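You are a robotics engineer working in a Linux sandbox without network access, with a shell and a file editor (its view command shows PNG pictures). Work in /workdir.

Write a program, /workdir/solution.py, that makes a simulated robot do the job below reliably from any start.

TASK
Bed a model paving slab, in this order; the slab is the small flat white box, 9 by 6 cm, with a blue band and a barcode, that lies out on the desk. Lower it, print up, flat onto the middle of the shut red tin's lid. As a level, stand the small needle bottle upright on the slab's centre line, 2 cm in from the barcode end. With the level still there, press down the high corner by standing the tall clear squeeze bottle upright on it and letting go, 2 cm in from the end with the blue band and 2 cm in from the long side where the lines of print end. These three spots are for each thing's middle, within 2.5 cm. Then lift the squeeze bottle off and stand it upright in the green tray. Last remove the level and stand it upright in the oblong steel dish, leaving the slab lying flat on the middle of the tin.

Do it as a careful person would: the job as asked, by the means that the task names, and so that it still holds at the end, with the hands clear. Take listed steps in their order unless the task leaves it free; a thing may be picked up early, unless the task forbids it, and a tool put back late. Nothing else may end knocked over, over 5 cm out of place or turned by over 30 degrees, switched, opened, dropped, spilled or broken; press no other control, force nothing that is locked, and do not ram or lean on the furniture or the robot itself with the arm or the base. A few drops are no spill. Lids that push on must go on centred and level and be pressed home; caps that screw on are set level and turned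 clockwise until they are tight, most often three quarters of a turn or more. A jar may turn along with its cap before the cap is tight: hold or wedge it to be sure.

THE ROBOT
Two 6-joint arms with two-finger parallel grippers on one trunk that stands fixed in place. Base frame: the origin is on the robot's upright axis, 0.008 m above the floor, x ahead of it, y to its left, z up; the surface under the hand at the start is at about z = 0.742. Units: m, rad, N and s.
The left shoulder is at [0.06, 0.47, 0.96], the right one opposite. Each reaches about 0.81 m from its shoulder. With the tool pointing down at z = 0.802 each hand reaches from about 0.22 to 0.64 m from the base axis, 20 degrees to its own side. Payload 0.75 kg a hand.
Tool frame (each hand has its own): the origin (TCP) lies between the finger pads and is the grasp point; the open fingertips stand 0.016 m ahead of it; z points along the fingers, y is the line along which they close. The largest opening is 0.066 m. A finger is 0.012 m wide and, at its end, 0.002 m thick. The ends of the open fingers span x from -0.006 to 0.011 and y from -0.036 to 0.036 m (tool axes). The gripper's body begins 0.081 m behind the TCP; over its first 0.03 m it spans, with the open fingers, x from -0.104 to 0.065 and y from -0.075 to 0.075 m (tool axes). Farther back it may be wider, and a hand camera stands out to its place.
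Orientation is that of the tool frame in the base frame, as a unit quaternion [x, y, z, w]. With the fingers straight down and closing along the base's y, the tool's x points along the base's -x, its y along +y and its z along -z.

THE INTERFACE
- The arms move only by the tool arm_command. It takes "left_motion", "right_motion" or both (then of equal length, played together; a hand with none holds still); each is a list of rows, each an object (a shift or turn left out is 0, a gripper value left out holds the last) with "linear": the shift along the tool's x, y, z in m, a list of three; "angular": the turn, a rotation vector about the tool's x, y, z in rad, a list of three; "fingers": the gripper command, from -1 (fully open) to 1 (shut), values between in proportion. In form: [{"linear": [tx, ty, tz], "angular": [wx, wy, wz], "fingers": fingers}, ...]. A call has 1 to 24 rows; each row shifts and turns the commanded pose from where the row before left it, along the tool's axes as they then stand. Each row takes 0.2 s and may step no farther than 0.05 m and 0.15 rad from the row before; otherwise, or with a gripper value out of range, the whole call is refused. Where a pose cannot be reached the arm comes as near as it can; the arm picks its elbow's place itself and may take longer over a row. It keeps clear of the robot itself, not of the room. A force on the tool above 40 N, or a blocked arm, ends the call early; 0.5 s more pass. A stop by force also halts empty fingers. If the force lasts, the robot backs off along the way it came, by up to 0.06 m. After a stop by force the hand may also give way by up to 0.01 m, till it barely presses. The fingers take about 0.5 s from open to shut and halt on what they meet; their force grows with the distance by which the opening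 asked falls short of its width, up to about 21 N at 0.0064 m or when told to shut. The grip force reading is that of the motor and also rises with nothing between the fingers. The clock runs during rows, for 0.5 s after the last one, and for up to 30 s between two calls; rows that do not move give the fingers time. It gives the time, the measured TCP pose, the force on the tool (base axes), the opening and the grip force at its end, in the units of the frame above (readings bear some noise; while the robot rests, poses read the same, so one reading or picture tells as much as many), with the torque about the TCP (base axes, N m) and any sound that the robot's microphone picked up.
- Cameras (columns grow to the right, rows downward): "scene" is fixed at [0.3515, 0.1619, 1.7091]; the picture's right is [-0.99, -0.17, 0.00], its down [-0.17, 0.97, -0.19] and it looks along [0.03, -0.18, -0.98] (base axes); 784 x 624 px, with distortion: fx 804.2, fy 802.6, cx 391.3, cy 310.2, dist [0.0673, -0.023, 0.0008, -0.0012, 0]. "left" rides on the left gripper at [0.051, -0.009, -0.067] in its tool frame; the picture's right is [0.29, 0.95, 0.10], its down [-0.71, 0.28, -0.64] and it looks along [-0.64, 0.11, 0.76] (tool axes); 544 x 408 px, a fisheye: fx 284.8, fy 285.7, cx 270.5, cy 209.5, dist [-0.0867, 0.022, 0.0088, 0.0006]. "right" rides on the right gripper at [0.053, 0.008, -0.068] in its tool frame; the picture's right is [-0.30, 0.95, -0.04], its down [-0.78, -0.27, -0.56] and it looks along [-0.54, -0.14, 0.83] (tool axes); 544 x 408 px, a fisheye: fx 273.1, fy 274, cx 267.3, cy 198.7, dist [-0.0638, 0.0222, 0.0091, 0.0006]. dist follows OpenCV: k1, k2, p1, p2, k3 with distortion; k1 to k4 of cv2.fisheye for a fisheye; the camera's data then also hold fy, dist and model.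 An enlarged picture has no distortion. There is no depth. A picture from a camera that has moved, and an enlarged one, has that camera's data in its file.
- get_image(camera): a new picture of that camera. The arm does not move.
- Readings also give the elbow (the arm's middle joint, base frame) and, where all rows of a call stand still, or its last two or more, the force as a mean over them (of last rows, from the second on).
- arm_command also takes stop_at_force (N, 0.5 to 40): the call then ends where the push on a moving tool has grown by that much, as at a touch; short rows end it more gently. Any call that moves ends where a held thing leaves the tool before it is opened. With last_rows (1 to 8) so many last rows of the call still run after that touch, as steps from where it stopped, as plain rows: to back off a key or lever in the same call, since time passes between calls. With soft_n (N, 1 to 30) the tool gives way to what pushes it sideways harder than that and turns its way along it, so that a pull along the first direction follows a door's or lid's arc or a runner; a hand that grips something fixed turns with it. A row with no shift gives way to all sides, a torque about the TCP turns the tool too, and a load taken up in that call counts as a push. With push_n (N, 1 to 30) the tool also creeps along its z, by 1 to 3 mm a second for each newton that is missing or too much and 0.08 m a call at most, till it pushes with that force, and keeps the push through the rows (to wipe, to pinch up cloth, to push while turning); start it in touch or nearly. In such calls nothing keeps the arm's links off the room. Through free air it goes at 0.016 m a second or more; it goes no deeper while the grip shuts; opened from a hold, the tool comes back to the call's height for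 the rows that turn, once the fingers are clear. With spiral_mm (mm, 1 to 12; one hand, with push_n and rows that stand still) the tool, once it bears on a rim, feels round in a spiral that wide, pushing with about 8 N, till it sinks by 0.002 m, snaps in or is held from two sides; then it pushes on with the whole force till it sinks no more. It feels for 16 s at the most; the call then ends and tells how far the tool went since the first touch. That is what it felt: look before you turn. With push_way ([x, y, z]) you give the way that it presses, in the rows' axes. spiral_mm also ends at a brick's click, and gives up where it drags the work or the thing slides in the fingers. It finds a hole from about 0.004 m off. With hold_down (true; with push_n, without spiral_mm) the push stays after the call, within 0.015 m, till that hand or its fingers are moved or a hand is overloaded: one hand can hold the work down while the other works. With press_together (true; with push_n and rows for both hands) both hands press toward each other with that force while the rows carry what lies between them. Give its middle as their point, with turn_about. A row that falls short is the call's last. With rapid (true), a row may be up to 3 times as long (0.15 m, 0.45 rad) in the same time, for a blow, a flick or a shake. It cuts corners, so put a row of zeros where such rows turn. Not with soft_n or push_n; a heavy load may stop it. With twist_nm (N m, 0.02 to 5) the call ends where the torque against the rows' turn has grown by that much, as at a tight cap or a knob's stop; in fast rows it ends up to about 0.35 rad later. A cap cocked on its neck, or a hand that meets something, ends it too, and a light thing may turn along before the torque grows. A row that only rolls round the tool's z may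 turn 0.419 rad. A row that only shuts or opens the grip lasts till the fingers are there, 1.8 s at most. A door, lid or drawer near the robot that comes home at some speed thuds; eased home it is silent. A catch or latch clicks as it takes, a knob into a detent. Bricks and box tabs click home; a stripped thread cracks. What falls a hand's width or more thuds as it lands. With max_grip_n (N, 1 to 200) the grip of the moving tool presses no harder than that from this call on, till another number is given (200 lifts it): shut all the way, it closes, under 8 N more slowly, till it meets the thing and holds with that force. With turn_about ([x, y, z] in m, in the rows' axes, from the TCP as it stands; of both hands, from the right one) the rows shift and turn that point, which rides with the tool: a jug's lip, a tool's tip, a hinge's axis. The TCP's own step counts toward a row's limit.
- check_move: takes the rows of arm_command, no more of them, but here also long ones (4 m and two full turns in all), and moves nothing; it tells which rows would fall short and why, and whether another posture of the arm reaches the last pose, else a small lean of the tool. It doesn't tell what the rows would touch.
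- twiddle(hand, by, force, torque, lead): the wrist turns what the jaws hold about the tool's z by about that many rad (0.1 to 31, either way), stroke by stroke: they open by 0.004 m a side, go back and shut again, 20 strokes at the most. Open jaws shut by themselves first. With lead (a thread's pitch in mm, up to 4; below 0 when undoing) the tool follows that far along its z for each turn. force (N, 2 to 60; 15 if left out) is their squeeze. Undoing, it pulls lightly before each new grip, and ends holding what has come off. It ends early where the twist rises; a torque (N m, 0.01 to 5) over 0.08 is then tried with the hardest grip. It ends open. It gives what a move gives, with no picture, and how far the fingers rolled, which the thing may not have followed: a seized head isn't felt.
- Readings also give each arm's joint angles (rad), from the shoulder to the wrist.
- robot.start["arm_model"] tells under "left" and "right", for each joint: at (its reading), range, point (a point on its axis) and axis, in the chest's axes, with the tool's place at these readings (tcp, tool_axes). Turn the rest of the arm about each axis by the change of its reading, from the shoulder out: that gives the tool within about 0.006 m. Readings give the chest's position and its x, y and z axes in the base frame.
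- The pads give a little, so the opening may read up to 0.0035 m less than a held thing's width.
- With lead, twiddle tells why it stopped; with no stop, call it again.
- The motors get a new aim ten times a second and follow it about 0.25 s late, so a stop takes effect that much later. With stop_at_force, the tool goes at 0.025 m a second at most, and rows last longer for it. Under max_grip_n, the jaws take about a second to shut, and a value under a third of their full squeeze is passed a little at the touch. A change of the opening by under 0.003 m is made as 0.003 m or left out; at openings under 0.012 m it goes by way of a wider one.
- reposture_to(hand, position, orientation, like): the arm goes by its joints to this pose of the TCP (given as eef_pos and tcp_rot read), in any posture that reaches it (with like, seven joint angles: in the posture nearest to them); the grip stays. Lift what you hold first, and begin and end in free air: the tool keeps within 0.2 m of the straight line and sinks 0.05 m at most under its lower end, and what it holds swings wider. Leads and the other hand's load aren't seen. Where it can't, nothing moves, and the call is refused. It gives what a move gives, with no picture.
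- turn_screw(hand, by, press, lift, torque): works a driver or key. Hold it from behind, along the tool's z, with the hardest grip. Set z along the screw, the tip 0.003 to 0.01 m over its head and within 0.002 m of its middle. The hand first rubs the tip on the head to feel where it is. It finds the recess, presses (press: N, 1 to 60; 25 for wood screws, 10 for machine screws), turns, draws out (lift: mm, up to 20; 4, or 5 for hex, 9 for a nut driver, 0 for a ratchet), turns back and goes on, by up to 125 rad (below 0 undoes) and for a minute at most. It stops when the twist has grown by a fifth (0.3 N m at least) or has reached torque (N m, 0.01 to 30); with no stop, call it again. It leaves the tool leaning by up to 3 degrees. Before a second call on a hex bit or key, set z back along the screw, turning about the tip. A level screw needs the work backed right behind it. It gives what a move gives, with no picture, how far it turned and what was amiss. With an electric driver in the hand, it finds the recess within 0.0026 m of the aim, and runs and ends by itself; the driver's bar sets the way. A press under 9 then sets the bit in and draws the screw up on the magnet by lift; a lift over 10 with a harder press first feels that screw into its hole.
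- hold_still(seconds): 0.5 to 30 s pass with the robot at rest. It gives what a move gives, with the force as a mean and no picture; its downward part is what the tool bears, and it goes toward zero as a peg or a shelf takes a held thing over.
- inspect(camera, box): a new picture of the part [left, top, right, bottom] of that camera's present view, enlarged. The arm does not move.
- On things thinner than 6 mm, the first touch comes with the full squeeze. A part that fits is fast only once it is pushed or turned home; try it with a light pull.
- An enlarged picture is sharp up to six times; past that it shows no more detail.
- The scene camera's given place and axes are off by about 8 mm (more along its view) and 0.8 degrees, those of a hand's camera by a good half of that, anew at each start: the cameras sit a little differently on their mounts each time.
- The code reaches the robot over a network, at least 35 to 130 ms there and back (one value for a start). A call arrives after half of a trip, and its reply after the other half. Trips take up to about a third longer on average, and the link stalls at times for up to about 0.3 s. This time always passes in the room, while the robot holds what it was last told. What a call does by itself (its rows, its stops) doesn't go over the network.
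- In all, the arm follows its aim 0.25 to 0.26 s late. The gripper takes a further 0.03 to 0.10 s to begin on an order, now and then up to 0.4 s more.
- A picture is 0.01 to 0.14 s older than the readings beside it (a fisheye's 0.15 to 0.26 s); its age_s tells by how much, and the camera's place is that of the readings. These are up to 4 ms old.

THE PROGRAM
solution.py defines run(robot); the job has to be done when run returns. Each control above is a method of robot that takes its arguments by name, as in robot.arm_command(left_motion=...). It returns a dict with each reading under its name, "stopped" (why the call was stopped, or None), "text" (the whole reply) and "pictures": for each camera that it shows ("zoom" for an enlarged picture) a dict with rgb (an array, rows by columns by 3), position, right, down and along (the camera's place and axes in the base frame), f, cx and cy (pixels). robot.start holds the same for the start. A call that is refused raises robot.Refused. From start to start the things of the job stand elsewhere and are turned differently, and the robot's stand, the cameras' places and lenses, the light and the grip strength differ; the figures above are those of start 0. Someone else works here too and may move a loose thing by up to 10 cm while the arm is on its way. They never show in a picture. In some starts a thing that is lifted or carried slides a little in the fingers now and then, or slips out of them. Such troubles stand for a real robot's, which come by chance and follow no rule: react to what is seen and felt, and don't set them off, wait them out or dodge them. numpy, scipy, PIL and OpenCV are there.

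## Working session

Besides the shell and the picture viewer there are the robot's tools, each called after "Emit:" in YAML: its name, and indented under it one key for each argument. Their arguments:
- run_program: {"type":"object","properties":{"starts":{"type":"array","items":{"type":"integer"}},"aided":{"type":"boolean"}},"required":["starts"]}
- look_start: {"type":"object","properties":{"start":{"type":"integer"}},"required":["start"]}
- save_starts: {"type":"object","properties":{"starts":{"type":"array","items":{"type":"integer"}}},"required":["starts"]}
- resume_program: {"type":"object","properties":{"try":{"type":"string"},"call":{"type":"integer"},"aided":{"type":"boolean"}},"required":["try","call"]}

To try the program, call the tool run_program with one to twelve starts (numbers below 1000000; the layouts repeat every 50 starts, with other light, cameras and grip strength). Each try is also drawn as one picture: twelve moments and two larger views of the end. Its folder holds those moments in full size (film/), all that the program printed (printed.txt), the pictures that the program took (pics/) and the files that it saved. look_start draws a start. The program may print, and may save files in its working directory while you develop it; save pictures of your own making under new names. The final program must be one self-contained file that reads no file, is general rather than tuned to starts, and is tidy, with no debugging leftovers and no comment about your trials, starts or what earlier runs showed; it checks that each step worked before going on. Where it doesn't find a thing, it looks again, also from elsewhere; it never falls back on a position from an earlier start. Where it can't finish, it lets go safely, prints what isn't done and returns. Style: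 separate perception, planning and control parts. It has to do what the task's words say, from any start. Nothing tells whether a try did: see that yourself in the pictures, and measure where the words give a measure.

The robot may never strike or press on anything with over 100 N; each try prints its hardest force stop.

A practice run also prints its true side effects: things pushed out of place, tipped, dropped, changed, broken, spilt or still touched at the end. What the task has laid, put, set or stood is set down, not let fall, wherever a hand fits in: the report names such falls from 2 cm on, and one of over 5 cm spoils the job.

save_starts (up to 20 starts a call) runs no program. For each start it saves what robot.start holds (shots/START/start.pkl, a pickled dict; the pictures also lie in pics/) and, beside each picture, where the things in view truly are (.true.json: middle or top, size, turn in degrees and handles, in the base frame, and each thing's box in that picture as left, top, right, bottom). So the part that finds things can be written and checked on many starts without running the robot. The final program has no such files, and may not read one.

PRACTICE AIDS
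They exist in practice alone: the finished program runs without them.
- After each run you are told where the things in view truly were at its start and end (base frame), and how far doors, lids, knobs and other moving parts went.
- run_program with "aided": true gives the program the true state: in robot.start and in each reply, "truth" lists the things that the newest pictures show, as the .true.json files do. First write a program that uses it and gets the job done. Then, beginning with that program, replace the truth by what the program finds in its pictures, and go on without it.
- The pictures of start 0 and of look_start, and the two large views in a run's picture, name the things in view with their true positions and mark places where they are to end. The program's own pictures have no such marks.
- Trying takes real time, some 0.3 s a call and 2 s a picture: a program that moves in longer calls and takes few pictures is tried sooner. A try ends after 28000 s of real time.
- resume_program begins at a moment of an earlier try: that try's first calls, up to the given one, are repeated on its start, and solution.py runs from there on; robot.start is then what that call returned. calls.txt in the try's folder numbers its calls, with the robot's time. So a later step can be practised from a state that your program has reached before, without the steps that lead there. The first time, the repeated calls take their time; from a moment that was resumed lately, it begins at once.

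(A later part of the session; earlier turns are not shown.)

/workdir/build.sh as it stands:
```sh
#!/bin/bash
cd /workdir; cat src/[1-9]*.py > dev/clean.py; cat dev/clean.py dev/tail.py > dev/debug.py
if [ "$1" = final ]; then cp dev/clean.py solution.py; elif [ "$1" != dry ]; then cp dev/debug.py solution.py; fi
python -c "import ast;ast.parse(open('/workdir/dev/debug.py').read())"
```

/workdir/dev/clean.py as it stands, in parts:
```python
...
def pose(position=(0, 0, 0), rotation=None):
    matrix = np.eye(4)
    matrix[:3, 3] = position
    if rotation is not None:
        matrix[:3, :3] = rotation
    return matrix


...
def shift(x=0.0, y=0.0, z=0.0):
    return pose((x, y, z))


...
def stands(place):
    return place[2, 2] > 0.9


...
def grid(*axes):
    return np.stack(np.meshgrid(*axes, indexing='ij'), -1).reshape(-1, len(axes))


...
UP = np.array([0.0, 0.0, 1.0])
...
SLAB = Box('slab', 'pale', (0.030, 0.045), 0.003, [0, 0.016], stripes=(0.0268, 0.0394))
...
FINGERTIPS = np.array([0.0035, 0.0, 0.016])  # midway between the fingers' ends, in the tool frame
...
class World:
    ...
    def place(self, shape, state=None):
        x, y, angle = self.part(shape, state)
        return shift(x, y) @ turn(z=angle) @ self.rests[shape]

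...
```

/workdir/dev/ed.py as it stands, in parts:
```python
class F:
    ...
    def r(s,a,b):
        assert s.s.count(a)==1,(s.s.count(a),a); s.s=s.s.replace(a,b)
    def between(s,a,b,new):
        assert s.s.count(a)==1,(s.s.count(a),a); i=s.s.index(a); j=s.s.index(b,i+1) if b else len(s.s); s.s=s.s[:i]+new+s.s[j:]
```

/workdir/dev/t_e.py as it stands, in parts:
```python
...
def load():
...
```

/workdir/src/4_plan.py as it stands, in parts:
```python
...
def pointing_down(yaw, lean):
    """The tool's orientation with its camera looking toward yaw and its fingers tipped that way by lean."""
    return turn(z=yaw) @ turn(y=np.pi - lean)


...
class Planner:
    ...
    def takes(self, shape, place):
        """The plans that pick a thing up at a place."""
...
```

View /workdir/view/a.png

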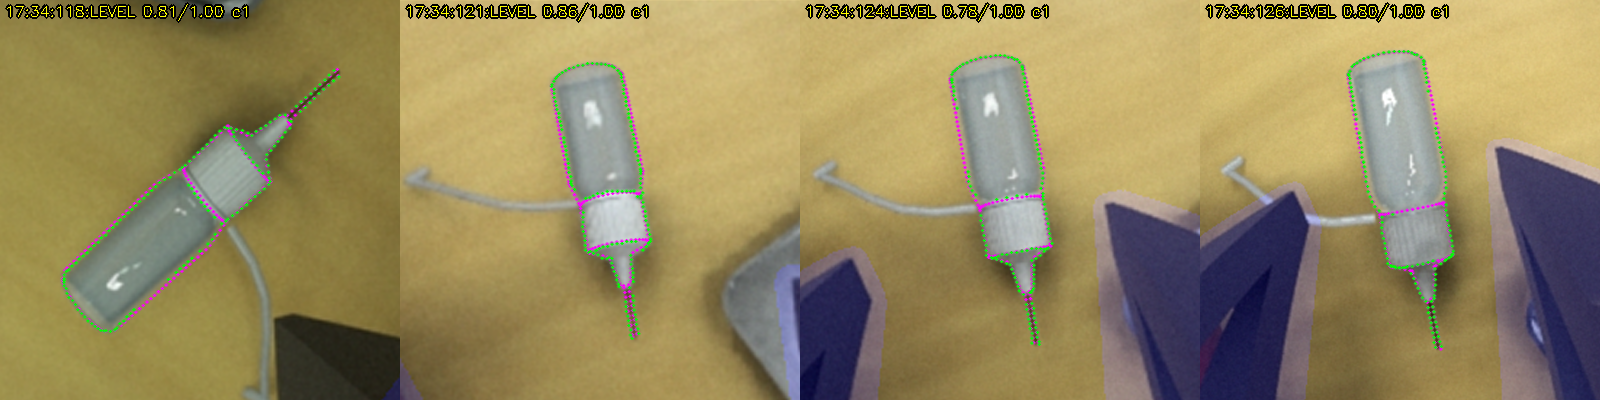

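```bash
cd /workdir && cat src/3_eyes.py; cat dev/hook_drop.py
```

```text
class Eyes:
    """Takes pictures and keeps the world up to date with them."""

    def __init__(self, robot, world, arms):
        self.robot, self.world, self.arms = robot, world, arms
        self.last_views, self.fingertip_views = {}, dict.fromkeys(arms, 0)
        self.band = 0.0  # the evidence that the slab's +y end is the blue one

    def hand_view(self, arm):
        """A hand's picture; it first tells where the fingers are, or how the load sits in them."""
        view = View(self.robot.get_image(camera=arm.hand)['pictures'][arm.hand], arm.hand, arm.reading)
        bodies = [finger_points(side, arm.opening) for side in (1, -1)]
        if arm.load:
            across = turn(x=np.pi / 2)  # a load can only slide and turn in the plane between the pads
            found = sight(view, across @ self.world.lens(view), arm.load, across @ arm.held, 0.022, 24)
            if found:
                arm.held = self.world.lens(view) @ found.seen
            bodies.append(carry(arm.held, arm.load.body))
        elif arm.opening > FULL_OPENING - 0.001 and self.fingertip_views[arm.hand] < 2:
            tips = sight_fingertips(view, inv(self.world.lens(view)))
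            self.fingertip_views[arm.hand] += bool(self.take_in(view, tips))
        self.last_views[arm.hand] = view.behind([carry(inv(self.world.lens(view)), body) for body in bodies], 4)
        return self.last_views[arm.hand]

    def scene_view(self):
        view = View(self.robot.get_image(camera='scene')['pictures']['scene'], 'scene')
        cube, bodies = grid(*[[-0.035, 0.035]] * 3), []
        for arm in self.arms.values():
            elbow, wrist, tool = arm.linkage.frames(arm.angles)
            bodies += [np.r_[arm.linkage.shoulder + cube, carry(elbow, cube)],
                       np.r_[carry(elbow, cube), carry(wrist, cube)], carry(tool, hand_points(arm.lens, arm.opening))]
        return view.behind([carry(inv(view.told), body) for body in bodies], 3)

    def enlarged(self, view, shape, place):
        """A new, enlarged view of a thing at a place and of what is next to it."""
        seen = inv(self.world.camera(view)) @ place @ shift(z=shape.height / 2)
        reach = norm(shape.hull - shape.height / 2 * UP, axis=1).max() + 0.03
        half = min(reach * resolution(view, seen), 0.45 * view.focal[0])
        middle = np.clip(view.pixels(seen[:3, 3]), half, view.size - half)
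        box = np.int32([*middle - half, *middle + half]).tolist()
        picture = self.robot.inspect(camera=view.eye, box=box)['pictures']['zoom']
        shrink = max(1, picture['f'] / norm(seen[:3, 3]) / 2700)
        return View(picture, view.eye, view.reading, shrink).within(view)

    def near(self, view, shape, place, radius=0.014):
        """The sighting of a thing near a place, apart from what taller things hide; or None."""
        camera = self.world.camera(view)
        points = carry(place, shape.body)
        if (view.shows(view.pixels(carry(inv(camera), points))).mean() < 0.15
                or resolution(view, inv(camera) @ place) < (1300 if isinstance(shape, Bottle) else 450)):
            return None
        others = [carry(there, other.body) for other, there in self.world.places().items() if other is not shape]
        view = view.behind([carry(inv(camera), body) for body in others if body[:, 2].max() > points[:, 2].max()], 2)
        return sight(view, camera, shape, place, radius, 0 if isinstance(shape, Bottle) and stands(place) else 6)

    def candidates(self, view, shape, rest, spots, turns, count):
        """The places at which a thing's colour and size fit best."""
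        return scan(view, self.world.camera(view), shape, colour_score, rest, spots, turns, count, 0.02)

    def find(self, view, shape, rest, spots, count):
        """Whether a thing rests at any of the spots; if so, it is taken to be there."""
        if isinstance(shape, Box):
            turns, flips = np.radians(np.arange(0, 180, 6)), (0, np.pi)
        else:
            turns, flips = (0,) if stands(rest) else np.radians(np.arange(0, 360, 6)), (0,)
        for place in self.candidates(view, shape, rest, spots, turns, count):
            close = self.enlarged(view, shape, place) if view.eye == 'scene' or isinstance(shape, Bottle) else view
            found = strongest(self.near(close, shape, spun(place, flip), 0.02) for flip in flips)
            if found and found.support > shape.sure + 0.1 and found.visible > 0.45 and self.adopt(found, rest):
                return True
        return False

    def take_in(self, view, sightings):
        """Fuse sightings, then read which way round the slab is; gives the things that were seen."""
        sightings = list(filter(None, sightings))
        seen = self.world.absorb(view, sightings)
        for each in sightings:
            if each.shape is SLAB and SLAB in seen:
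                self.band += band_contrast(view, each.seen) * (each.visible > 0.9)
                if self.band < 0:
                    self.band = -self.band
                    self.world.rests[SLAB] = self.world.rests[SLAB] @ turn(z=np.pi)
        return seen

    def check(self, view, shapes):
        """Which of the things a view shows at their places."""
        return self.take_in(view, [self.near(view, shape, place)
                                   for shape, place in self.world.places().items() if shape in shapes])

    def adopt(self, found, rest):
        """Take a thing to be where a search has found it; False if that doesn't fit the other pictures."""
        world, view, shape = self.world, found.view, found.shape
        place = world.camera(view) @ found.seen
        world.put(shape, upright(place, 0) @ rest)
        if shape is SLAB:
            self.band = 0.0
        if shape not in self.take_in(view, [found]):
            world.lose(shape)
        elif shape is LEVEL:
            angle = tether_turn(view, inv(world.camera(view)) @ world.place(LEVEL))
            world.rests[LEVEL] = world.rests[LEVEL] @ turn(z=angle)
        return shape in world.rests

    def look(self, arm, wanted=None):
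        """Look with a hand's camera, and harder for a wanted thing; gives the things that were seen."""
        view = self.hand_view(arm)
        seen = self.check(view, THINGS)
        if wanted and wanted not in seen:
            place = self.world.place(wanted)
            if isinstance(wanted, Bottle):
                seen |= self.check(self.enlarged(view, wanted, place), [wanted])
            elif self.find(view, wanted, shift(z=place[2, 3]), place[:2, 3] + disc(0.12, 0.003), 2):
                seen.add(wanted)
        return seen

    def first_look(self, arm):
        """Look with a hand whose readings may still be far off, near things first; gives those that were seen."""
        world, view, seen = self.world, self.hand_view(arm), set()
        boxes = [shape for shape in world.rests if isinstance(shape, Box)]
        for shape in sorted(boxes, key=lambda box: norm((world.place(box) - world.camera(view))[:3, 3])):
            place = world.place(shape)
            rest, spots = shift(*-place[:2, 3]) @ place, place[:2, 3] + disc(0.03 if seen else 0.08, 0.003)
            found = strongest(self.near(view, shape, each) for each in
                              self.candidates(view, shape, rest, spots, np.radians(np.arange(-10, 11, 5)), 2))
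            if found and found.clear:
                seen |= self.take_in(view, [found])
        return seen

    def would_show(self, arm, shape, tool):
        """The share of a thing that a hand's camera would show past its fingers and load, from a pose."""
        view = self.last_views[arm.hand]
        seen = inv(tool @ self.world.lens(view)) @ self.world.place(shape)
        return view.shows(view.pixels(carry(seen, shape.body))).mean()

    def survey(self, shapes):
        """Look over the desk with the scene camera; gives those of the things that weren't found."""
        world, view = self.world, self.scene_view()
        seen = self.check(view, [shape for shape in THINGS if isinstance(shape, Box)])
        for shape in (PRESS, LEVEL):
            if shape in shapes and shape in world.rests and shape not in seen:
                seen |= self.check(self.enlarged(view, shape, world.place(shape)), [shape, SLAB])
        for shape in set(shapes) - seen:
            world.lose(shape)
        world.desk = DeskMap(view, world.camera(view))
        missing = [shape for shape in shapes
                   if shape not in seen and not self.search(view, shape, world.desk.likely_spots(shape))]
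        world.desk.leave_out(world.places())
        return missing

    def search_below(self, arm, shape):
        """Whether a hand's camera finds a thing on the desk around it."""
        view = self.hand_view(arm)
        self.check(view, THINGS)
        camera = self.world.camera(view)
        spots = camera[:2, 3] + disc(0.17, DeskMap.STEP)
        return self.search(view, shape, spots[view.shows(view.pixels(carry(inv(camera), on_desk(spots))))])

    def search(self, view, shape, spots):
        """Search a view for a thing, at those spots of the desk that are within reach, and on the flat things."""
        places = self.world.places()
        spots = spots[np.min([arm.linkage.reach(spots) for arm in self.arms.values()], axis=0) < 0.85]
        for other, place in places.items():
            if place[2, 3] < 0.0005:
                spots = spots[other.beside(carry(inv(place), on_desk(spots))) > shape.width / 3]
        if shape is SLAB and TIN in places:
            if self.find(view, SLAB, shift(z=TIN.height), places[TIN][:2, 3] + disc(0.045, 0.003), 1):
                return True
        if self.find(view, shape, np.eye(4), spots, 5):
            return True
        return isinstance(shape, Bottle) and (self.find_on_top(view, shape)
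                                              or self.find(view, shape, shape.lying, spots, 4))

    def find_on_top(self, view, bottle):
        """Whether a bottle stands on or in one of the flat things; if so, it is taken to be there."""
        for box in (SLAB, DISH, TRAY, TIN):
            if box in self.world.rests:
                top = self.world.place(box) @ shift(z=box.floor)
                found = self.near(self.enlarged(view, TRAY, top), bottle, top, norm(box.half))
                if found and self.adopt(found, shift(z=top[2, 3])):
                    if box.beside(carry(inv(top), self.world.place(bottle)[:3, 3])) < 0:
                        return True
                    self.world.lose(bottle)
        return False
_hv, _DROPPED = Job.hover, set()
def _hover(j, arm, place):
    if arm.load in DROP and arm.load not in _DROPPED:
        _DROPPED.add(arm.load)
        up, across, down = j.planner().route(arm, shift(z=0.035) @ place @ inv(arm.held))
        arm.travel([up, across[:SHARE]], 0.025)
        arm.set_fingers(arm.opening + 0.004); arm.set_fingers(0)
        raise Trouble('test drop ' + arm.load.name)
    _hv(j, arm, place)
Job.hover = _hover
```

```bash
cd /workdir && cat src/2_vision.py
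```

```text
# =============================================================================
# Perception: outlines in one picture
# =============================================================================

def edge_directions(tones):
    """For each pixel the doubled direction across its edge, as long as that stands out from its surroundings."""
    tones = cv2.GaussianBlur(tones + 1.0 * (tones - tones.mean(axis=2, keepdims=True)), (0, 0), 0.8)
    down, right = np.gradient(tones, axis=(0, 1))
    xx, yy, xy = (np.sum(product, axis=2) for product in (right * right, down * down, right * down))
    around = np.maximum(cv2.GaussianBlur(xx + yy, (0, 0), 2.0) * 1.5, xx + yy) + 2 * np.median(xx + yy) + 1e-9
    return cv2.GaussianBlur(np.dstack([xx - yy, 2 * xy]) / around[..., None], (0, 0), 0.8)


def doubled(directions):
    x, y = np.moveaxis(directions, -1, 0)
    return np.stack([x * x - y * y, 2 * x * y], -1)


class View:
    """A picture with its lens, and maps of how its colours differ from the bare desk's."""

    def __init__(self, picture, eye, reading=None, shrink=1):
        self.eye, self.reading = eye, reading
        axes = np.c_[picture['right'], picture['down'], picture['along']]
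        self.told = pose(picture['position'], Rotation.from_matrix(axes).as_matrix())
        self.fisheye, self.distortion = picture.get('model') == 'fisheye', picture.get('dist')
        self.focal = np.array([picture['f'], picture.get('fy', picture['f'])]) / shrink
        self.centre = (np.array([picture['cx'], picture['cy']]) + 0.5) / shrink - 0.5
        rgb = cv2.resize(np.float32(picture['rgb']), None, fx=1 / shrink, fy=1 / shrink,
                         interpolation=cv2.INTER_AREA)
        self.size = np.array(rgb.shape[1::-1])
        tones = np.log(cv2.GaussianBlur(rgb, (0, 0), 0.7) + 8)
        red, green, blue = tones.transpose(2, 0, 1)
        light = (red + green + blue) / 3
        cool = blue - (red + green) / 2
        warm = red - green + cool / 4
        desk = np.abs(warm) <= max(0.22, np.percentile(np.abs(warm), 5))
        desk &= light >= np.percentile(light[desk], 80) - 0.7
        desk &= cool <= np.percentile(cool[desk], 5) + 0.22
        light, cool, warm = (value - np.median(value[desk]) for value in (light, cool, warm))
        self.maps = {'rgb': rgb, 'dark': -light, 'red': warm / 0.6, 'green': -warm / 0.4,
                     'pale': cool / 0.45 - np.abs(warm) / 0.35, 'blue': blue - red,
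                     'edges': edge_directions(tones), 'hidden': np.zeros_like(light)}
        if self.fisheye:
            field = np.zeros_like(light)
            cv2.fillConvexPoly(field, np.int32(self.pixels(circle(36) + 0.55 * UP)), 1.0)
            self.maps['hidden'] = 1 - field

    def pixels(self, points):
        """Where points of the camera's frame show in the picture."""
        x, y, z = np.moveaxis(points, -1, 0)
        if self.fisheye:
            away = np.maximum(np.hypot(x, y), 1e-9)
            angle = np.minimum(np.arctan2(away, z), 1.6)
            scale = angle * np.polyval([*self.distortion[::-1], 1], angle * angle) / away
            x, y = x * scale, y * scale
        else:
            x, y = np.clip([x, y] / np.maximum(z, 1e-3), -1, 1)
            if self.distortion is not None:
                k1, k2, p1, p2, k3 = self.distortion
                square = x * x + y * y
                scale = 1 + square * (k1 + square * (k2 + square * k3)) + 2 * (p1 * y + p2 * x)
                x, y = x * scale + p2 * square, y * scale + p1 * square
        return np.stack([x, y], -1) * self.focal + self.centre

    def sample(self, name, pixels):
        """A map's values at pixels; beyond the picture everything counts as hidden."""
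        source, rows = self.maps[name], np.float32(pixels).reshape(-1, pixels.shape[-2], 2)
        border = cv2.BORDER_CONSTANT if name == 'hidden' else cv2.BORDER_REPLICATE
        values = [cv2.remap(source, part, None, cv2.INTER_LINEAR, borderMode=border, borderValue=1.0)
                  for part in np.array_split(rows, 1 + len(rows) // 30000)]
        return np.concatenate(values).reshape(pixels.shape[:-1] + source.shape[2:])

    def shows(self, pixels):
        return self.sample('hidden', pixels) == 0

    def behind(self, bodies, margin):
        """This view without what lies behind some convex bodies, given by points in the camera's frame."""
        view = copy(self)
        view.maps = dict(self.maps, hidden=self.maps['hidden'].copy())
        for points in bodies:
            hull = cv2.convexHull(np.int32(self.pixels(points)))
            cv2.fillConvexPoly(view.maps['hidden'], hull, 1.0)
            cv2.polylines(view.maps['hidden'], [hull], True, 1.0, 2 * margin + 1)
        return view

    def within(self, whole):
        """This enlarged view without what is hidden in the view that it is part of."""
        view, pixels = copy(self), np.dstack(np.meshgrid(*map(np.arange, self.size)))
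        rays = np.insert((pixels - self.centre) / self.focal, 2, 1, axis=2)
        hidden = whole.sample('hidden', whole.pixels(carry(inv(whole.told) @ self.told, rays)))
        view.maps = dict(self.maps, hidden=hidden)
        return view


class Sighting:
    """The edges that were found along a shape's outline in one view."""

    def __init__(self, view, shape, seen, points, pixels, normals, visible, support):
        self.view, self.shape = view, shape
        self.seen = seen  # the shape's pose in the camera's frame
        self.points, self.pixels, self.normals = points, pixels, normals
        self.visible = visible  # the share of the outline that is in view
        self.support = support  # the share of that which shows an edge
        self.weights = inv(np.linalg.cholesky(self.noise()))

    @property
    def strength(self):
        return self.visible * self.support

    @property
    def clear(self):
        return self.visible > 0.6 and self.support > 1.22 * self.shape.sure

    def offsets(self, seen, points):
        return np.sum((self.view.pixels(carry(seen, points)) - self.pixels) * self.normals, axis=-1)

    def noise(self):
        """The edges' covariance: they err singly, in runs, side by side, and with the shape's size and tilt."""
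        index, middle = np.arange(len(self.points)), self.points.mean(axis=0)
        warps = np.array([1.012 * np.eye(3), turn(x=0.012)[:3, :3], turn(y=0.012)[:3, :3]])
        flaws = self.offsets(self.seen, middle + (self.points - middle) @ warps) - self.offsets(self.seen, self.points)
        per_side = 0.4 + self.shape.blur * resolution(self.view, self.seen)
        return (0.2 * np.eye(len(index)) + 0.4 * np.exp(-np.abs(index - index[:, None]) / 8) + 0.16
                + per_side ** 2 * np.exp(4 * (self.normals @ self.normals.T - 1)) + flaws.T @ flaws)

    def misfit(self, seen):
        """How far the edges lie off the outline at a pose, in standard deviations."""
        return self.weights @ self.offsets(seen, self.points)


def colour_score(view, shape, seen, shifts, gap=0.003):
    """How well a shape's colour ends at its outline when it is shifted in the camera's frame, 1 at best."""
    points, normals = shape.outline(inv(seen)[:3, 3])
    probes = carry(seen, [points - gap * normals, points + gap * normals])
    pixels = view.pixels(np.float32(probes) + np.float32(shifts)[:, None, None])
    values = view.sample(shape.colour, pixels)
    contrast = np.clip((values[:, 0] - values[:, 1]) / shape.contrast, -1, 1)
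    return np.where(view.sample('hidden', pixels).max(axis=1) > 0, 0.3, contrast).mean(axis=1)


def edge_pixels(view, shape, seen):
    """A shape's edge points, with their pixels and the directions across them in the picture."""
    points, normals = shape.edges(inv(seen)[:3, 3])
    pixels, beside = view.pixels(carry(seen, [points, points + 0.001 * normals]))
    return points, pixels, unit(beside - pixels)


def agreement(view, pixels, normals):
    """How clearly the picture has an edge at each pixel that runs as the normals ask, 1 at best."""
    found, wanted = view.sample('edges', pixels), np.float32(doubled(normals))
    return np.where(view.shows(pixels), found[..., 0] * wanted[:, 0] + found[..., 1] * wanted[:, 1], 0.15)


def edge_score(view, shape, seen, shifts):
    """How well a shape's edges fit when it is shifted in the camera's frame, about 1 at best."""
    points, _, normals = edge_pixels(view, shape, seen)
    if not len(points):
        return np.zeros(len(shifts))
    pixels = view.pixels(np.float32(carry(seen, points)) + np.float32(shifts)[:, None])
    return 2 * agreement(view, pixels, normals).mean(axis=1)


def match_score(view, shape, seen, shifts):
    """The edge score; for a flat thing its colour counts too, which tells its rim from its foot."""
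    score = edge_score(view, shape, seen, shifts)
    return score + 0.4 * colour_score(view, shape, seen, shifts, 0.002) if isinstance(shape, Box) else score


def scan(view, camera, shape, score, rest, spots, turns, count, apart):
    """The best distinct poses of a shape that rests at one of the spots, in one of the turns."""
    if not len(spots):
        return []
    to_camera = inv(camera)
    tile = 0.15 * norm(camera[:3, 3] - [*spots.mean(axis=0), rest[2, 3]])
    _, groups = np.unique(np.round((spots - spots.mean(axis=0)) / tile), axis=0, return_inverse=True)
    found = []
    for group in np.unique(groups):
        near = spots[groups.ravel() == group]
        middle = near.mean(axis=0)
        for angle in turns:
            seen = to_camera @ shift(*middle) @ turn(z=angle) @ rest
            scores = score(view, shape, seen, (near - middle) @ to_camera[:3, :2].T)
            found.append((scores.max(), shift(*near[scores.argmax()]) @ turn(z=angle) @ rest))
    best = []
    for value, place in sorted(found, key=lambda item: -item[0]):
        if value > 0.4 and len(best) < count and all(norm((place - other)[:2, 3]) > apart for other in best):
            best.append(place)
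    return best


def lock_on(view, shape, seen, freedom=(0.003, 0.003, 0.004, 0.02, 0.02, 0.04)):
    """Fit a shape's pose in the camera's frame to the edges near it; None without enough of them."""
    draws = np.random.default_rng(0).standard_normal((1000, 6))
    middle, spread, pivot = np.zeros(6), np.eye(6), pose(edge_pixels(view, shape, seen)[0].mean(axis=0))

    def moved(change):
        return seen @ pivot @ nudge(change * freedom) @ inv(pivot)

    for _ in range(3):  # the best of many trial poses set the middle and the spread of the next ones
        start = middle
        points, pixels, normals = edge_pixels(view, shape, moved(start))
        slopes = [(view.pixels(carry(moved(start + 0.01 * step), points)) - pixels) / 0.01 for step in np.eye(6)]
        for _ in range(3):
            trials = middle + draws @ np.linalg.cholesky(spread).T
            scores = agreement(view, pixels + np.tensordot(trials - start, slopes, 1), normals).mean(axis=1)
            best = trials[np.argsort(0.004 * np.sum(trials ** 2, axis=1) - scores)[:30]]
            middle, spread = best.mean(axis=0), 1.3 * np.cov(best.T) + 1e-4 * np.eye(6)
    points, pixels, normals = edge_pixels(view, shape, moved(best[0]))
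    offsets = np.linspace(-2, 2, 17)
    across = agreement(view, pixels + offsets[:, None, None] * normals, normals)
    peaks, shown = offsets[np.argmax(across - 0.02 * offsets[:, None] ** 2, axis=0)], view.shows(pixels)
    good = shown & (np.abs(peaks) < 1.4) & (across.max(axis=0) > 0.35)
    if good.sum() < 15:
        return None
    return Sighting(view, shape, moved(best[0]), points[good], (pixels + peaks[:, None] * normals)[good],
                    normals[good], shown.mean(), good.sum() / shown.sum())


def band_contrast(view, seen):
    """How much bluer the slab's +y end is than its other end."""
    band = grid(np.linspace(-0.026, 0.026, 14), np.linspace(0.028, 0.039, 5), [SLAB.height])
    blue = view.sample('blue', view.pixels(carry(seen, [band, band * [1, -1, 1]])))
    return np.subtract(*np.percentile(blue, 75, axis=1))


def tether_turn(view, seen):
    """The turn about its axis at which the needle bottle's tether shows best."""
    knots = LEVEL.tether[1:]
    knots = np.linspace(knots[:-1], knots[1:], 4, endpoint=False).transpose(1, 0, 2).reshape(-1, 3)
    angles, scores = np.radians(np.arange(360)), []
    for angle in angles:
        points = carry(seen @ turn(z=angle), knots)
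        aside = unit(np.cross(points, np.gradient(points, axis=0)))
        pixels = view.pixels(points + np.array([0, -0.0035, 0.0035, -0.0011, 0.0011])[:, None, None] * aside)
        on, *off = view.sample('pale', pixels[:3])
        scores.append(np.clip((on - np.max(off, axis=0)) / 0.3, -0.2, 0.5).mean()
                      + agreement(view, pixels[3:], unit(pixels[4] - pixels[3])).min(axis=0).mean())
    return angles[np.argmax(scores)]


def resolution(view, seen):
    """Pixels to the metre at a pose in the camera's frame."""
    return view.focal[0] / norm(seen[:3, 3])


def sight(view, camera, shape, place, radius, degrees):
    """The best clear sighting of a thing near a place and turned by so many degrees at most, or None."""
    spots = place[:2, 3] + disc(radius, np.clip(1.8 / resolution(view, inv(camera) @ place), 0.0007, 0.002))
    found = [lock_on(view, shape, inv(camera) @ each)
             for each in scan(view, camera, shape, match_score, shift(*-place[:2, 3]) @ place, spots,
                              np.radians(np.arange(-degrees, degrees + 1, 2)), 2, 0.003)]
    found = [each for each in found if each and each.strength > 0.22 and each.support > shape.sure]
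    return max(found, key=lambda each: match_score(view, shape, each.seen, [(0, 0, 0)])[0], default=None)


def strongest(sightings):
    return max(filter(None, sightings), key=lambda each: each.strength, default=None)


def sight_fingertips(view, seen):
    """Sightings of both open fingers, with the tool near the pose seen; none unless both are clear."""
    found = []
    for tip in (Fingertip(1), Fingertip(-1)):
        shifts = np.insert(disc(0.018, 0.0006), 2, 0, axis=1)
        best = shifts[colour_score(view, tip, seen, shifts, gap=0.001).argmax()]
        found.append(lock_on(view, tip, shift(*best) @ seen, (0.001, 0.001, 0.001, 0.02, 0.02, 0.02)))
    return found if all(each and each.strength > 0.8 for each in found) else []


class DeskMap:
    """Where the desk is bare, cluttered or taken by a dark block, as the scene camera shows it."""
    STEP = 0.004
    CORNER = np.array([-0.3, -1.3])
    SHAPE = (325, 650)

    def __init__(self, view, camera):
        self.view, self.camera = view, camera
        self.spots = self.CORNER + self.STEP * np.moveaxis(np.indices(self.SHAPE), 0, -1)
        pixels = view.pixels(carry(inv(camera), on_desk(self.spots)))
        pale, red, dark, hidden = (view.sample(name, pixels) for name in ('pale', 'red', 'dark', 'hidden'))
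        self.bare = (pale < 0.55) & (np.abs(red) < 0.25) & (dark < 0.9) & (hidden == 0)
        self.top = np.zeros(self.SHAPE, np.uint8)
        wide = cv2.findNonZero(self.opened(self.bare, 0.03))
        if wide is not None:
            cv2.fillConvexPoly(self.top, cv2.convexHull(wide), 1)
        self.dark = (dark > 1.0) & (hidden == 0)
        self.gaps = {}
        self.leave_out({})

    def opened(self, mask, size):
        """A mask without its parts that are narrower than size."""
        brush = cv2.getStructuringElement(cv2.MORPH_ELLIPSE, (int(size / self.STEP) | 1,) * 2)
        return cv2.morphologyEx(np.uint8(mask), cv2.MORPH_OPEN, brush)

    def depth(self, mask):
        """How far each cell lies inside a mask."""
        return self.STEP * np.minimum(cv2.distanceTransform(np.uint8(mask), cv2.DIST_L2, 5), 1000)

    def likely_spots(self, shape):
        """The spots on the desk at which a shape's middle may be."""
        near_desk = self.depth(self.top == 0) < 0.03
        if isinstance(shape, Bottle):
            return self.spots[near_desk]
        covered = self.depth(~self.bare) / shape.width
        return self.spots[near_desk & (covered > 0.25) & (covered < 0.9)]

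    def leave_out(self, places):
        """Work out the distances to everything but the things at these places."""
        known = np.zeros(self.SHAPE, np.uint8)
        eye = self.camera[:3, 3]
        for shape, place in places.items():
            points = carry(place, shape.hull)
            shadow = eye[:2] + (points - eye)[:, :2] * eye[2] / (eye[2] - points[:, 2:])
            cv2.fillConvexPoly(known, cv2.convexHull(np.int32((shadow - self.CORNER) / self.STEP)[:, ::-1]), 1)
        known = self.depth(known == 0) < 0.012
        other = ~self.bare & ~known & (self.depth(self.top) > 0.012)
        self.gaps = {'block': self.depth(self.opened(other & self.dark, 0.04) == 0),
                     'clutter': self.depth(self.opened(other, 0.02) == 0),
                     'room': self.depth((self.bare | known) & (self.top > 0))}

    def gap(self, kind, points):
        """Level distance of points to the nearest 'block', 'clutter' or end of free 'room'."""
        cells = np.clip(np.round((points[..., :2] - self.CORNER) / self.STEP), 0, np.subtract(self.SHAPE, 1))
        return self.gaps[kind][tuple(np.moveaxis(cells.astype(int), -1, 0))]


# =============================================================================
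# Perception: one estimate from all pictures
# =============================================================================

class World:
    """A Kalman filter over the things' places and the errors of the cameras and the arms."""
    DRIFT = np.array([0.0012] * 3 + [0.004] * 3)  # what an arm's error varies by with posture
    LOOSE = np.array([0.1, 0.1, 0.5])

    def __init__(self, linkages):
        self.linkages = linkages
        spreads = {'desk': [0.015], 'scene': [0.008, 0.008, 0.013, 0.013, 0.013, 0.008]}
        spreads.update({shape: self.LOOSE for shape in THINGS})
        for hand in linkages:
            spreads[hand, 'joints'] = [0.015, 0.006, 0.006, 0.05, 0.05, 0.06]
            spreads[hand, 'stand'] = [0.003, 0.003, 0.0015, 0.003, 0.003, 0.003]
            spreads[hand, 'lens'] = [0.005] * 3 + [0.006] * 3
            spreads[hand, 'drift'] = self.DRIFT
        ends = np.cumsum([len(spread) for spread in spreads.values()])
        self.slots = {key: np.arange(end - len(spread), end) for (key, spread), end in zip(spreads.items(), ends)}
        self.state = np.zeros(ends[-1])
        self.state[self.slots['desk']] = 0.75  # a usual desk's height, until the cameras have measured it
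        self.spread = np.diag(np.concatenate(list(spreads.values())) ** 2)
        self.rests = {}  # how each known thing rests: its height and its posture
        self.last_reading = {}
        self.trusted = {'scene'}  # the cameras whose errors are known well enough to work by
        self.desk = None

    def part(self, key, state=None):
        return (self.state if state is None else state)[self.slots[key]]

    def stand(self, hand, state=None):
        shoulder = self.linkages[hand].shoulder
        return (pose(shoulder - self.part('desk', state) * UP)
                @ nudge(self.part((hand, 'stand'), state)) @ pose(-shoulder))

    def tool(self, hand, angles, state=None):
        """Where a tool truly is when its arm reads these angles."""
        tool = self.linkages[hand].tool(angles + self.part((hand, 'joints'), state))
        return self.stand(hand, state) @ tool @ nudge(self.part((hand, 'drift'), state))

    def angles(self, hand, tool):
        """The angles that an arm reads when its tool truly is at this pose."""
        tool = inv(self.stand(hand)) @ tool @ inv(nudge(self.part((hand, 'drift'))))
        return self.linkages[hand].angles(tool) - self.part((hand, 'joints'))

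    def lens(self, view, state=None):
        """A hand's camera in its tool's frame, or the scene camera in the base frame."""
        told = view.told if view.eye == 'scene' else inv(view.reading) @ view.told
        error = self.part('scene' if view.eye == 'scene' else (view.eye, 'lens'), state)
        return pose(told[:3, 3] + error[:3], turn(*error[3:])[:3, :3] @ told[:3, :3])

    def camera(self, view, state=None):
        if view.eye == 'scene':
            return pose(-self.part('desk', state) * UP) @ self.lens(view, state)
        return self.tool(view.eye, self.linkages[view.eye].angles(view.reading), state) @ self.lens(view, state)

    def place(self, shape, state=None):
        x, y, angle = self.part(shape, state)
        return shift(x, y) @ turn(z=angle) @ self.rests[shape]

    def places(self):
        return {shape: self.place(shape) for shape in self.rests}

    def put(self, shape, place, spread=LOOSE):
        """Forget where a thing was, and take it to be near this place."""
        angle = heading(place)
        self.state[self.slots[shape]] = [*place[:2, 3], angle]
        self.rests[shape] = turn(z=-angle) @ shift(*-place[:2, 3]) @ place
        self.spread = self.loosened(self.spread, shape, spread)

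    def lose(self, shape):
        self.rests.pop(shape, None)

    def loosened(self, spread, shape, by=LOOSE):
        spread, slots = spread.copy(), self.slots[shape]
        spread[slots, :] = spread[:, slots] = 0
        spread[slots, slots] = np.square(by)
        if isinstance(shape, Bottle) and self.rests[shape][2, 2] > 0.9:
            spread[slots[2], slots[2]] = 1e-8  # a round outline tells no turn
        return spread

    def absorb(self, view, sightings):
        """Fuse one view's sightings; from a trusted camera, a clear one that doesn't fit means a move."""
        if view.eye != 'scene':
            self.let_drift(view)
        for each in sightings:
            if each.shape in THINGS:
                self.spread[self.slots[each.shape], self.slots[each.shape]] += 0.0003 ** 2
        sightings, spread, moved = list(sightings), self.spread, set()
        while sightings:
            surprise, state, new_spread = self.fuse(view, sightings, spread)
            suspects = [each for each in sightings if each.shape in THINGS]
            if surprise < 18 + 5 * len(sightings) or not suspects:
                self.state, self.spread = state, new_spread
                break
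            odd = min(suspects, key=lambda one: self.fuse(view, [s for s in sightings if s is not one], spread)[0])
            if odd.shape not in moved and odd.clear and view.eye in self.trusted:
                moved.add(odd.shape)
            else:
                moved.discard(odd.shape)
                sightings.remove(odd)
            spread = self.spread
            for shape in moved:
                spread = self.loosened(spread, shape)
        return {each.shape for each in sightings}

    def let_drift(self, view):
        step = inv(self.last_reading.get(view.eye, view.reading)) @ view.reading
        self.last_reading[view.eye] = view.reading
        kept = np.exp(-0.02 - norm(step[:3, 3]) / 0.3 - norm(rotation_vector(step)) / 2)
        slots = self.slots[view.eye, 'drift']
        self.state[slots] *= kept
        self.spread[slots, :] *= kept
        self.spread[:, slots] *= kept
        self.spread[slots, slots] += (1 - kept ** 2) * self.DRIFT ** 2

    def fuse(self, view, sightings, spread):
        """An iterated Kalman update: how surprising the sightings are, the new state and its spread."""
        if not sightings:
            return 0.0, self.state, spread

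        def misfit(state):
            to_camera = inv(self.camera(view, state))
            return np.concatenate([each.misfit(to_camera @ self.place(each.shape, state) if each.shape in THINGS
                                               else inv(self.lens(view, state))) for each in sightings])

        keys = ['scene'] if view.eye == 'scene' else [(view.eye, k) for k in ('joints', 'stand', 'lens', 'drift')]
        keys += ['desk'] + [each.shape for each in sightings if each.shape in THINGS]
        slots = np.concatenate([self.slots[key] for key in keys])
        state = self.state
        for _ in range(5):
            off = misfit(state)
            slopes = np.array([misfit(state + 1e-6 * step) - off for step in np.eye(len(state))[slots]]).T / 1e-6
            news = slopes @ (state - self.state)[slots] - off
            shared = spread[:, slots] @ slopes.T
            weights = inv(slopes @ shared[slots] + np.eye(len(off)))
            state, before = self.state + shared @ weights @ news, state
            if np.abs(state - before).max() < 1e-3:
                break
        surprise = news @ weights @ news - sum(np.sum(each.misfit(each.seen) ** 2) for each in sightings)
        spread = spread - shared @ weights @ shared.T
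        return surprise, state, (spread + spread.T) / 2
```

```bash
cd /workdir && PYTHONPATH=dev python - <<'E'
from ed import F
with F(4) as f:
    f.between('''        leans, offsets = np.radians(np.arange(-30, 41, 10)), [0]''','''    def takes(self''','''        leans, offsets, height = np.radians(np.arange(-30, 41, 10)), [0], shape.grip_height
        if shape is SLAB:
            yaws, offsets = [-np.pi / 2, np.pi / 2], [0, -0.01, 0.01, -0.02, 0.02]
        elif stands(place):
            yaws = np.radians(np.arange(0, 360, 15))
        else:  # a lying bottle is taken aslant, so that the hand can stand it up, and clear of its tether
            yaws = np.arctan2(place[2, 1], place[2, 0]) + np.array([0, np.pi])
            leans, height = np.radians([-45, -40, 50, 55, 60, 90]), height - 0.012
        for yaw, lean, offset in grid(yaws, leans, offsets):
            grip = shift(0, offset, height) @ pointing_down(yaw, lean)
            tilt = np.arccos(np.clip(-(place @ grip)[2, 2], -1, 1))
            if tilt < 1:
                depth = min(0.012, ((place @ grip - stands(place) * place)[2, 3] - 0.003 - 0.005 * np.sin(tilt)) / np.cos(tilt))
                yield (tilt / 0.4) ** 2 + (offset / 0.012) ** 2, grip @ pose(depth * UP - FINGERTIPS)

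''')
    f.r('''                depth = min(0.012, ((place @ grip - stands(place) * place)[2, 3] - 0.003 - 0.005 * np.sin(tilt)) / np.cos(tilt))
''','''                room = (height if stands(place) else shape.width / 2) - 0.003 - 0.005 * np.sin(tilt)
                depth = min(0.012, room / np.cos(tilt))
''')
E
cat dev/ed.py; sed -n '/def grips/,/def goals/p' src/4_plan.py
python - <<'E'
import json,glob,collections
S=collections.defaultdict(set)
for f in glob.glob('/workdir/shots/*/pics/*scene.true.json'):
    d=json.load(open(f)); d=d if isinstance(d,list) else d.get('things',d)
    for t in d: S[t['name']].add(tuple(t.get('size',())))
for k,v in S.items(): print(k,len(v),sorted(v)[:2],sorted(v)[-1])
E
```

```text
class F:
    def __init__(s,n):
        import glob; s.p=glob.glob(f'/workdir/src/{n}*.py')[0] if isinstance(n,int) else n; s.s=open(s.p).read()
    def __enter__(s): return s
    def __exit__(s,*e):
        if not e[0]: open(s.p,'w').write(s.s)
    def r(s,a,b):
        assert s.s.count(a)==1,(s.s.count(a),a); s.s=s.s.replace(a,b)
    def between(s,a,b,new):
        assert s.s.count(a)==1,(s.s.count(a),a); i=s.s.index(a); j=s.s.index(b,i+1) if b else len(s.s); s.s=s.s[:i]+new+s.s[j:]
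    def grips(self, shape, place):
        """The ways to hold a thing, with what speaks against each."""
        leans, offsets, height = np.radians(np.arange(-30, 41, 10)), [0], shape.grip_height
        if shape is SLAB:
            yaws, offsets = [-np.pi / 2, np.pi / 2], [0, -0.01, 0.01, -0.02, 0.02]
        elif stands(place):
            yaws = np.radians(np.arange(0, 360, 15))
        else:  # a lying bottle is taken aslant, so that the hand can stand it up, and clear of its tether
            yaws = np.arctan2(place[2, 1], place[2, 0]) + np.array([0, np.pi])
            leans, height = np.radians([-45, -40, 50, 55, 60, 90]), height - 0.012
        for yaw, lean, offset in grid(yaws, leans, offsets):
            grip = shift(0, offset, height) @ pointing_down(yaw, lean)
            tilt = np.arccos(np.clip(-(place @ grip)[2, 2], -1, 1))
            if tilt < 1:
                room = (height if stands(place) else shape.width / 2) - 0.003 - 0.005 * np.sin(tilt)
                depth = min(0.012, room / np.cos(tilt))
                yield (tilt / 0.4) ** 2 + (offset / 0.012) ** 2, grip @ pose(depth * UP - FINGERTIPS)

    def takes(self, shape, place):
        """The plans that pick a thing up at a place."""
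        plans, opening = [], OPENINGS[shape]
        for cost, grip in self.grips(shape, place):
            for hand, arm in self.arms.items():
                total = cost + self.stance_cost(hand, opening, shape, place @ grip)
                if isinstance(shape, Bottle) and np.isfinite(total):
                    total += shortfall(shape.distance(carry(grip, hand_points(arm.lens, opening))).min(), 0.013, 0.004)
                plans.append(Plan(total, hand, opening, grip, place))
        return [plan for plan in plans if np.isfinite(plan.cost)]

    def goals(self, shape, places, start):
boxed charge port 1 [(0.06, 0.09, 0.016)] (0.06, 0.09, 0.016)
red battery tin 1 [(0.096, 0.128, 0.036)] (0.096, 0.128, 0.036)
needle bottle 1 [(0.069, 0.032, 0.048)] (0.069, 0.032, 0.048)
squeeze bottle 1 [(0.038, 0.038, 0.086)] (0.038, 0.038, 0.086)
green ready tray 2 [(0.11, 0.17), (0.12, 0.18, 0.02)] (0.12, 0.18, 0.02)
steel parts dish 2 [(0.07, 0.05), (0.08, 0.06, 0.012)] (0.08, 0.06, 0.012)
nozzle cap 1 [(0.02, 0.02, 0.04)] (0.02, 0.02, 0.04)
battery tin lid 1 [()] ()
needle cap 1 [(0.016, 0.016, 0.037)] (0.016, 0.016, 0.037)
black desk speaker 30 [(0.104, 0.063, 0.066), (0.104, 0.068, 0.071)] (0.12, 0.065, 0.068)
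black flex cable 1 [(0.049, 0.015, 0.002)] (0.049, 0.015, 0.002)
small parts bag 1 [()] ()
large box lid 1 [()] ()
tablet screen 20 [(0.214, 0.143, 0.005), (0.214, 0.157, 0.005)] (0.239, 0.149, 0.005)
small box lid 1 [()] ()
earpiece speaker 1 [(0.017, 0.028, 0.003)] (0.017, 0.028, 0.003)
screen warming plate 1 [(0.22, 0.136, 0.064)] (0.22, 0.136, 0.064)
glass solvent dish 1 [(0.07, 0.068, 0.024)] (0.07, 0.068, 0.024)
tablet housing 5 [(0.212, 0.163, 0.009), (0.22, 0.156, 0.01)] (0.222, 0.163, 0.01)
```

```bash
cd /workdir && ./build.sh && tail -3 solution.py | cut -c1-80
```

```text
    if type(robot).__name__ != 'Replay': pickle.dump(_LOG, open('log.pkl', 'wb')
_wrap(Job, 'lower', lambda r, j, a, p: _say('  lowered off', _mm((inv(p) @ a.too
_wrap(Planner, 'drag', lambda r, p: r.hand and _say('PLAN drag', r.hand, 'cost %
```

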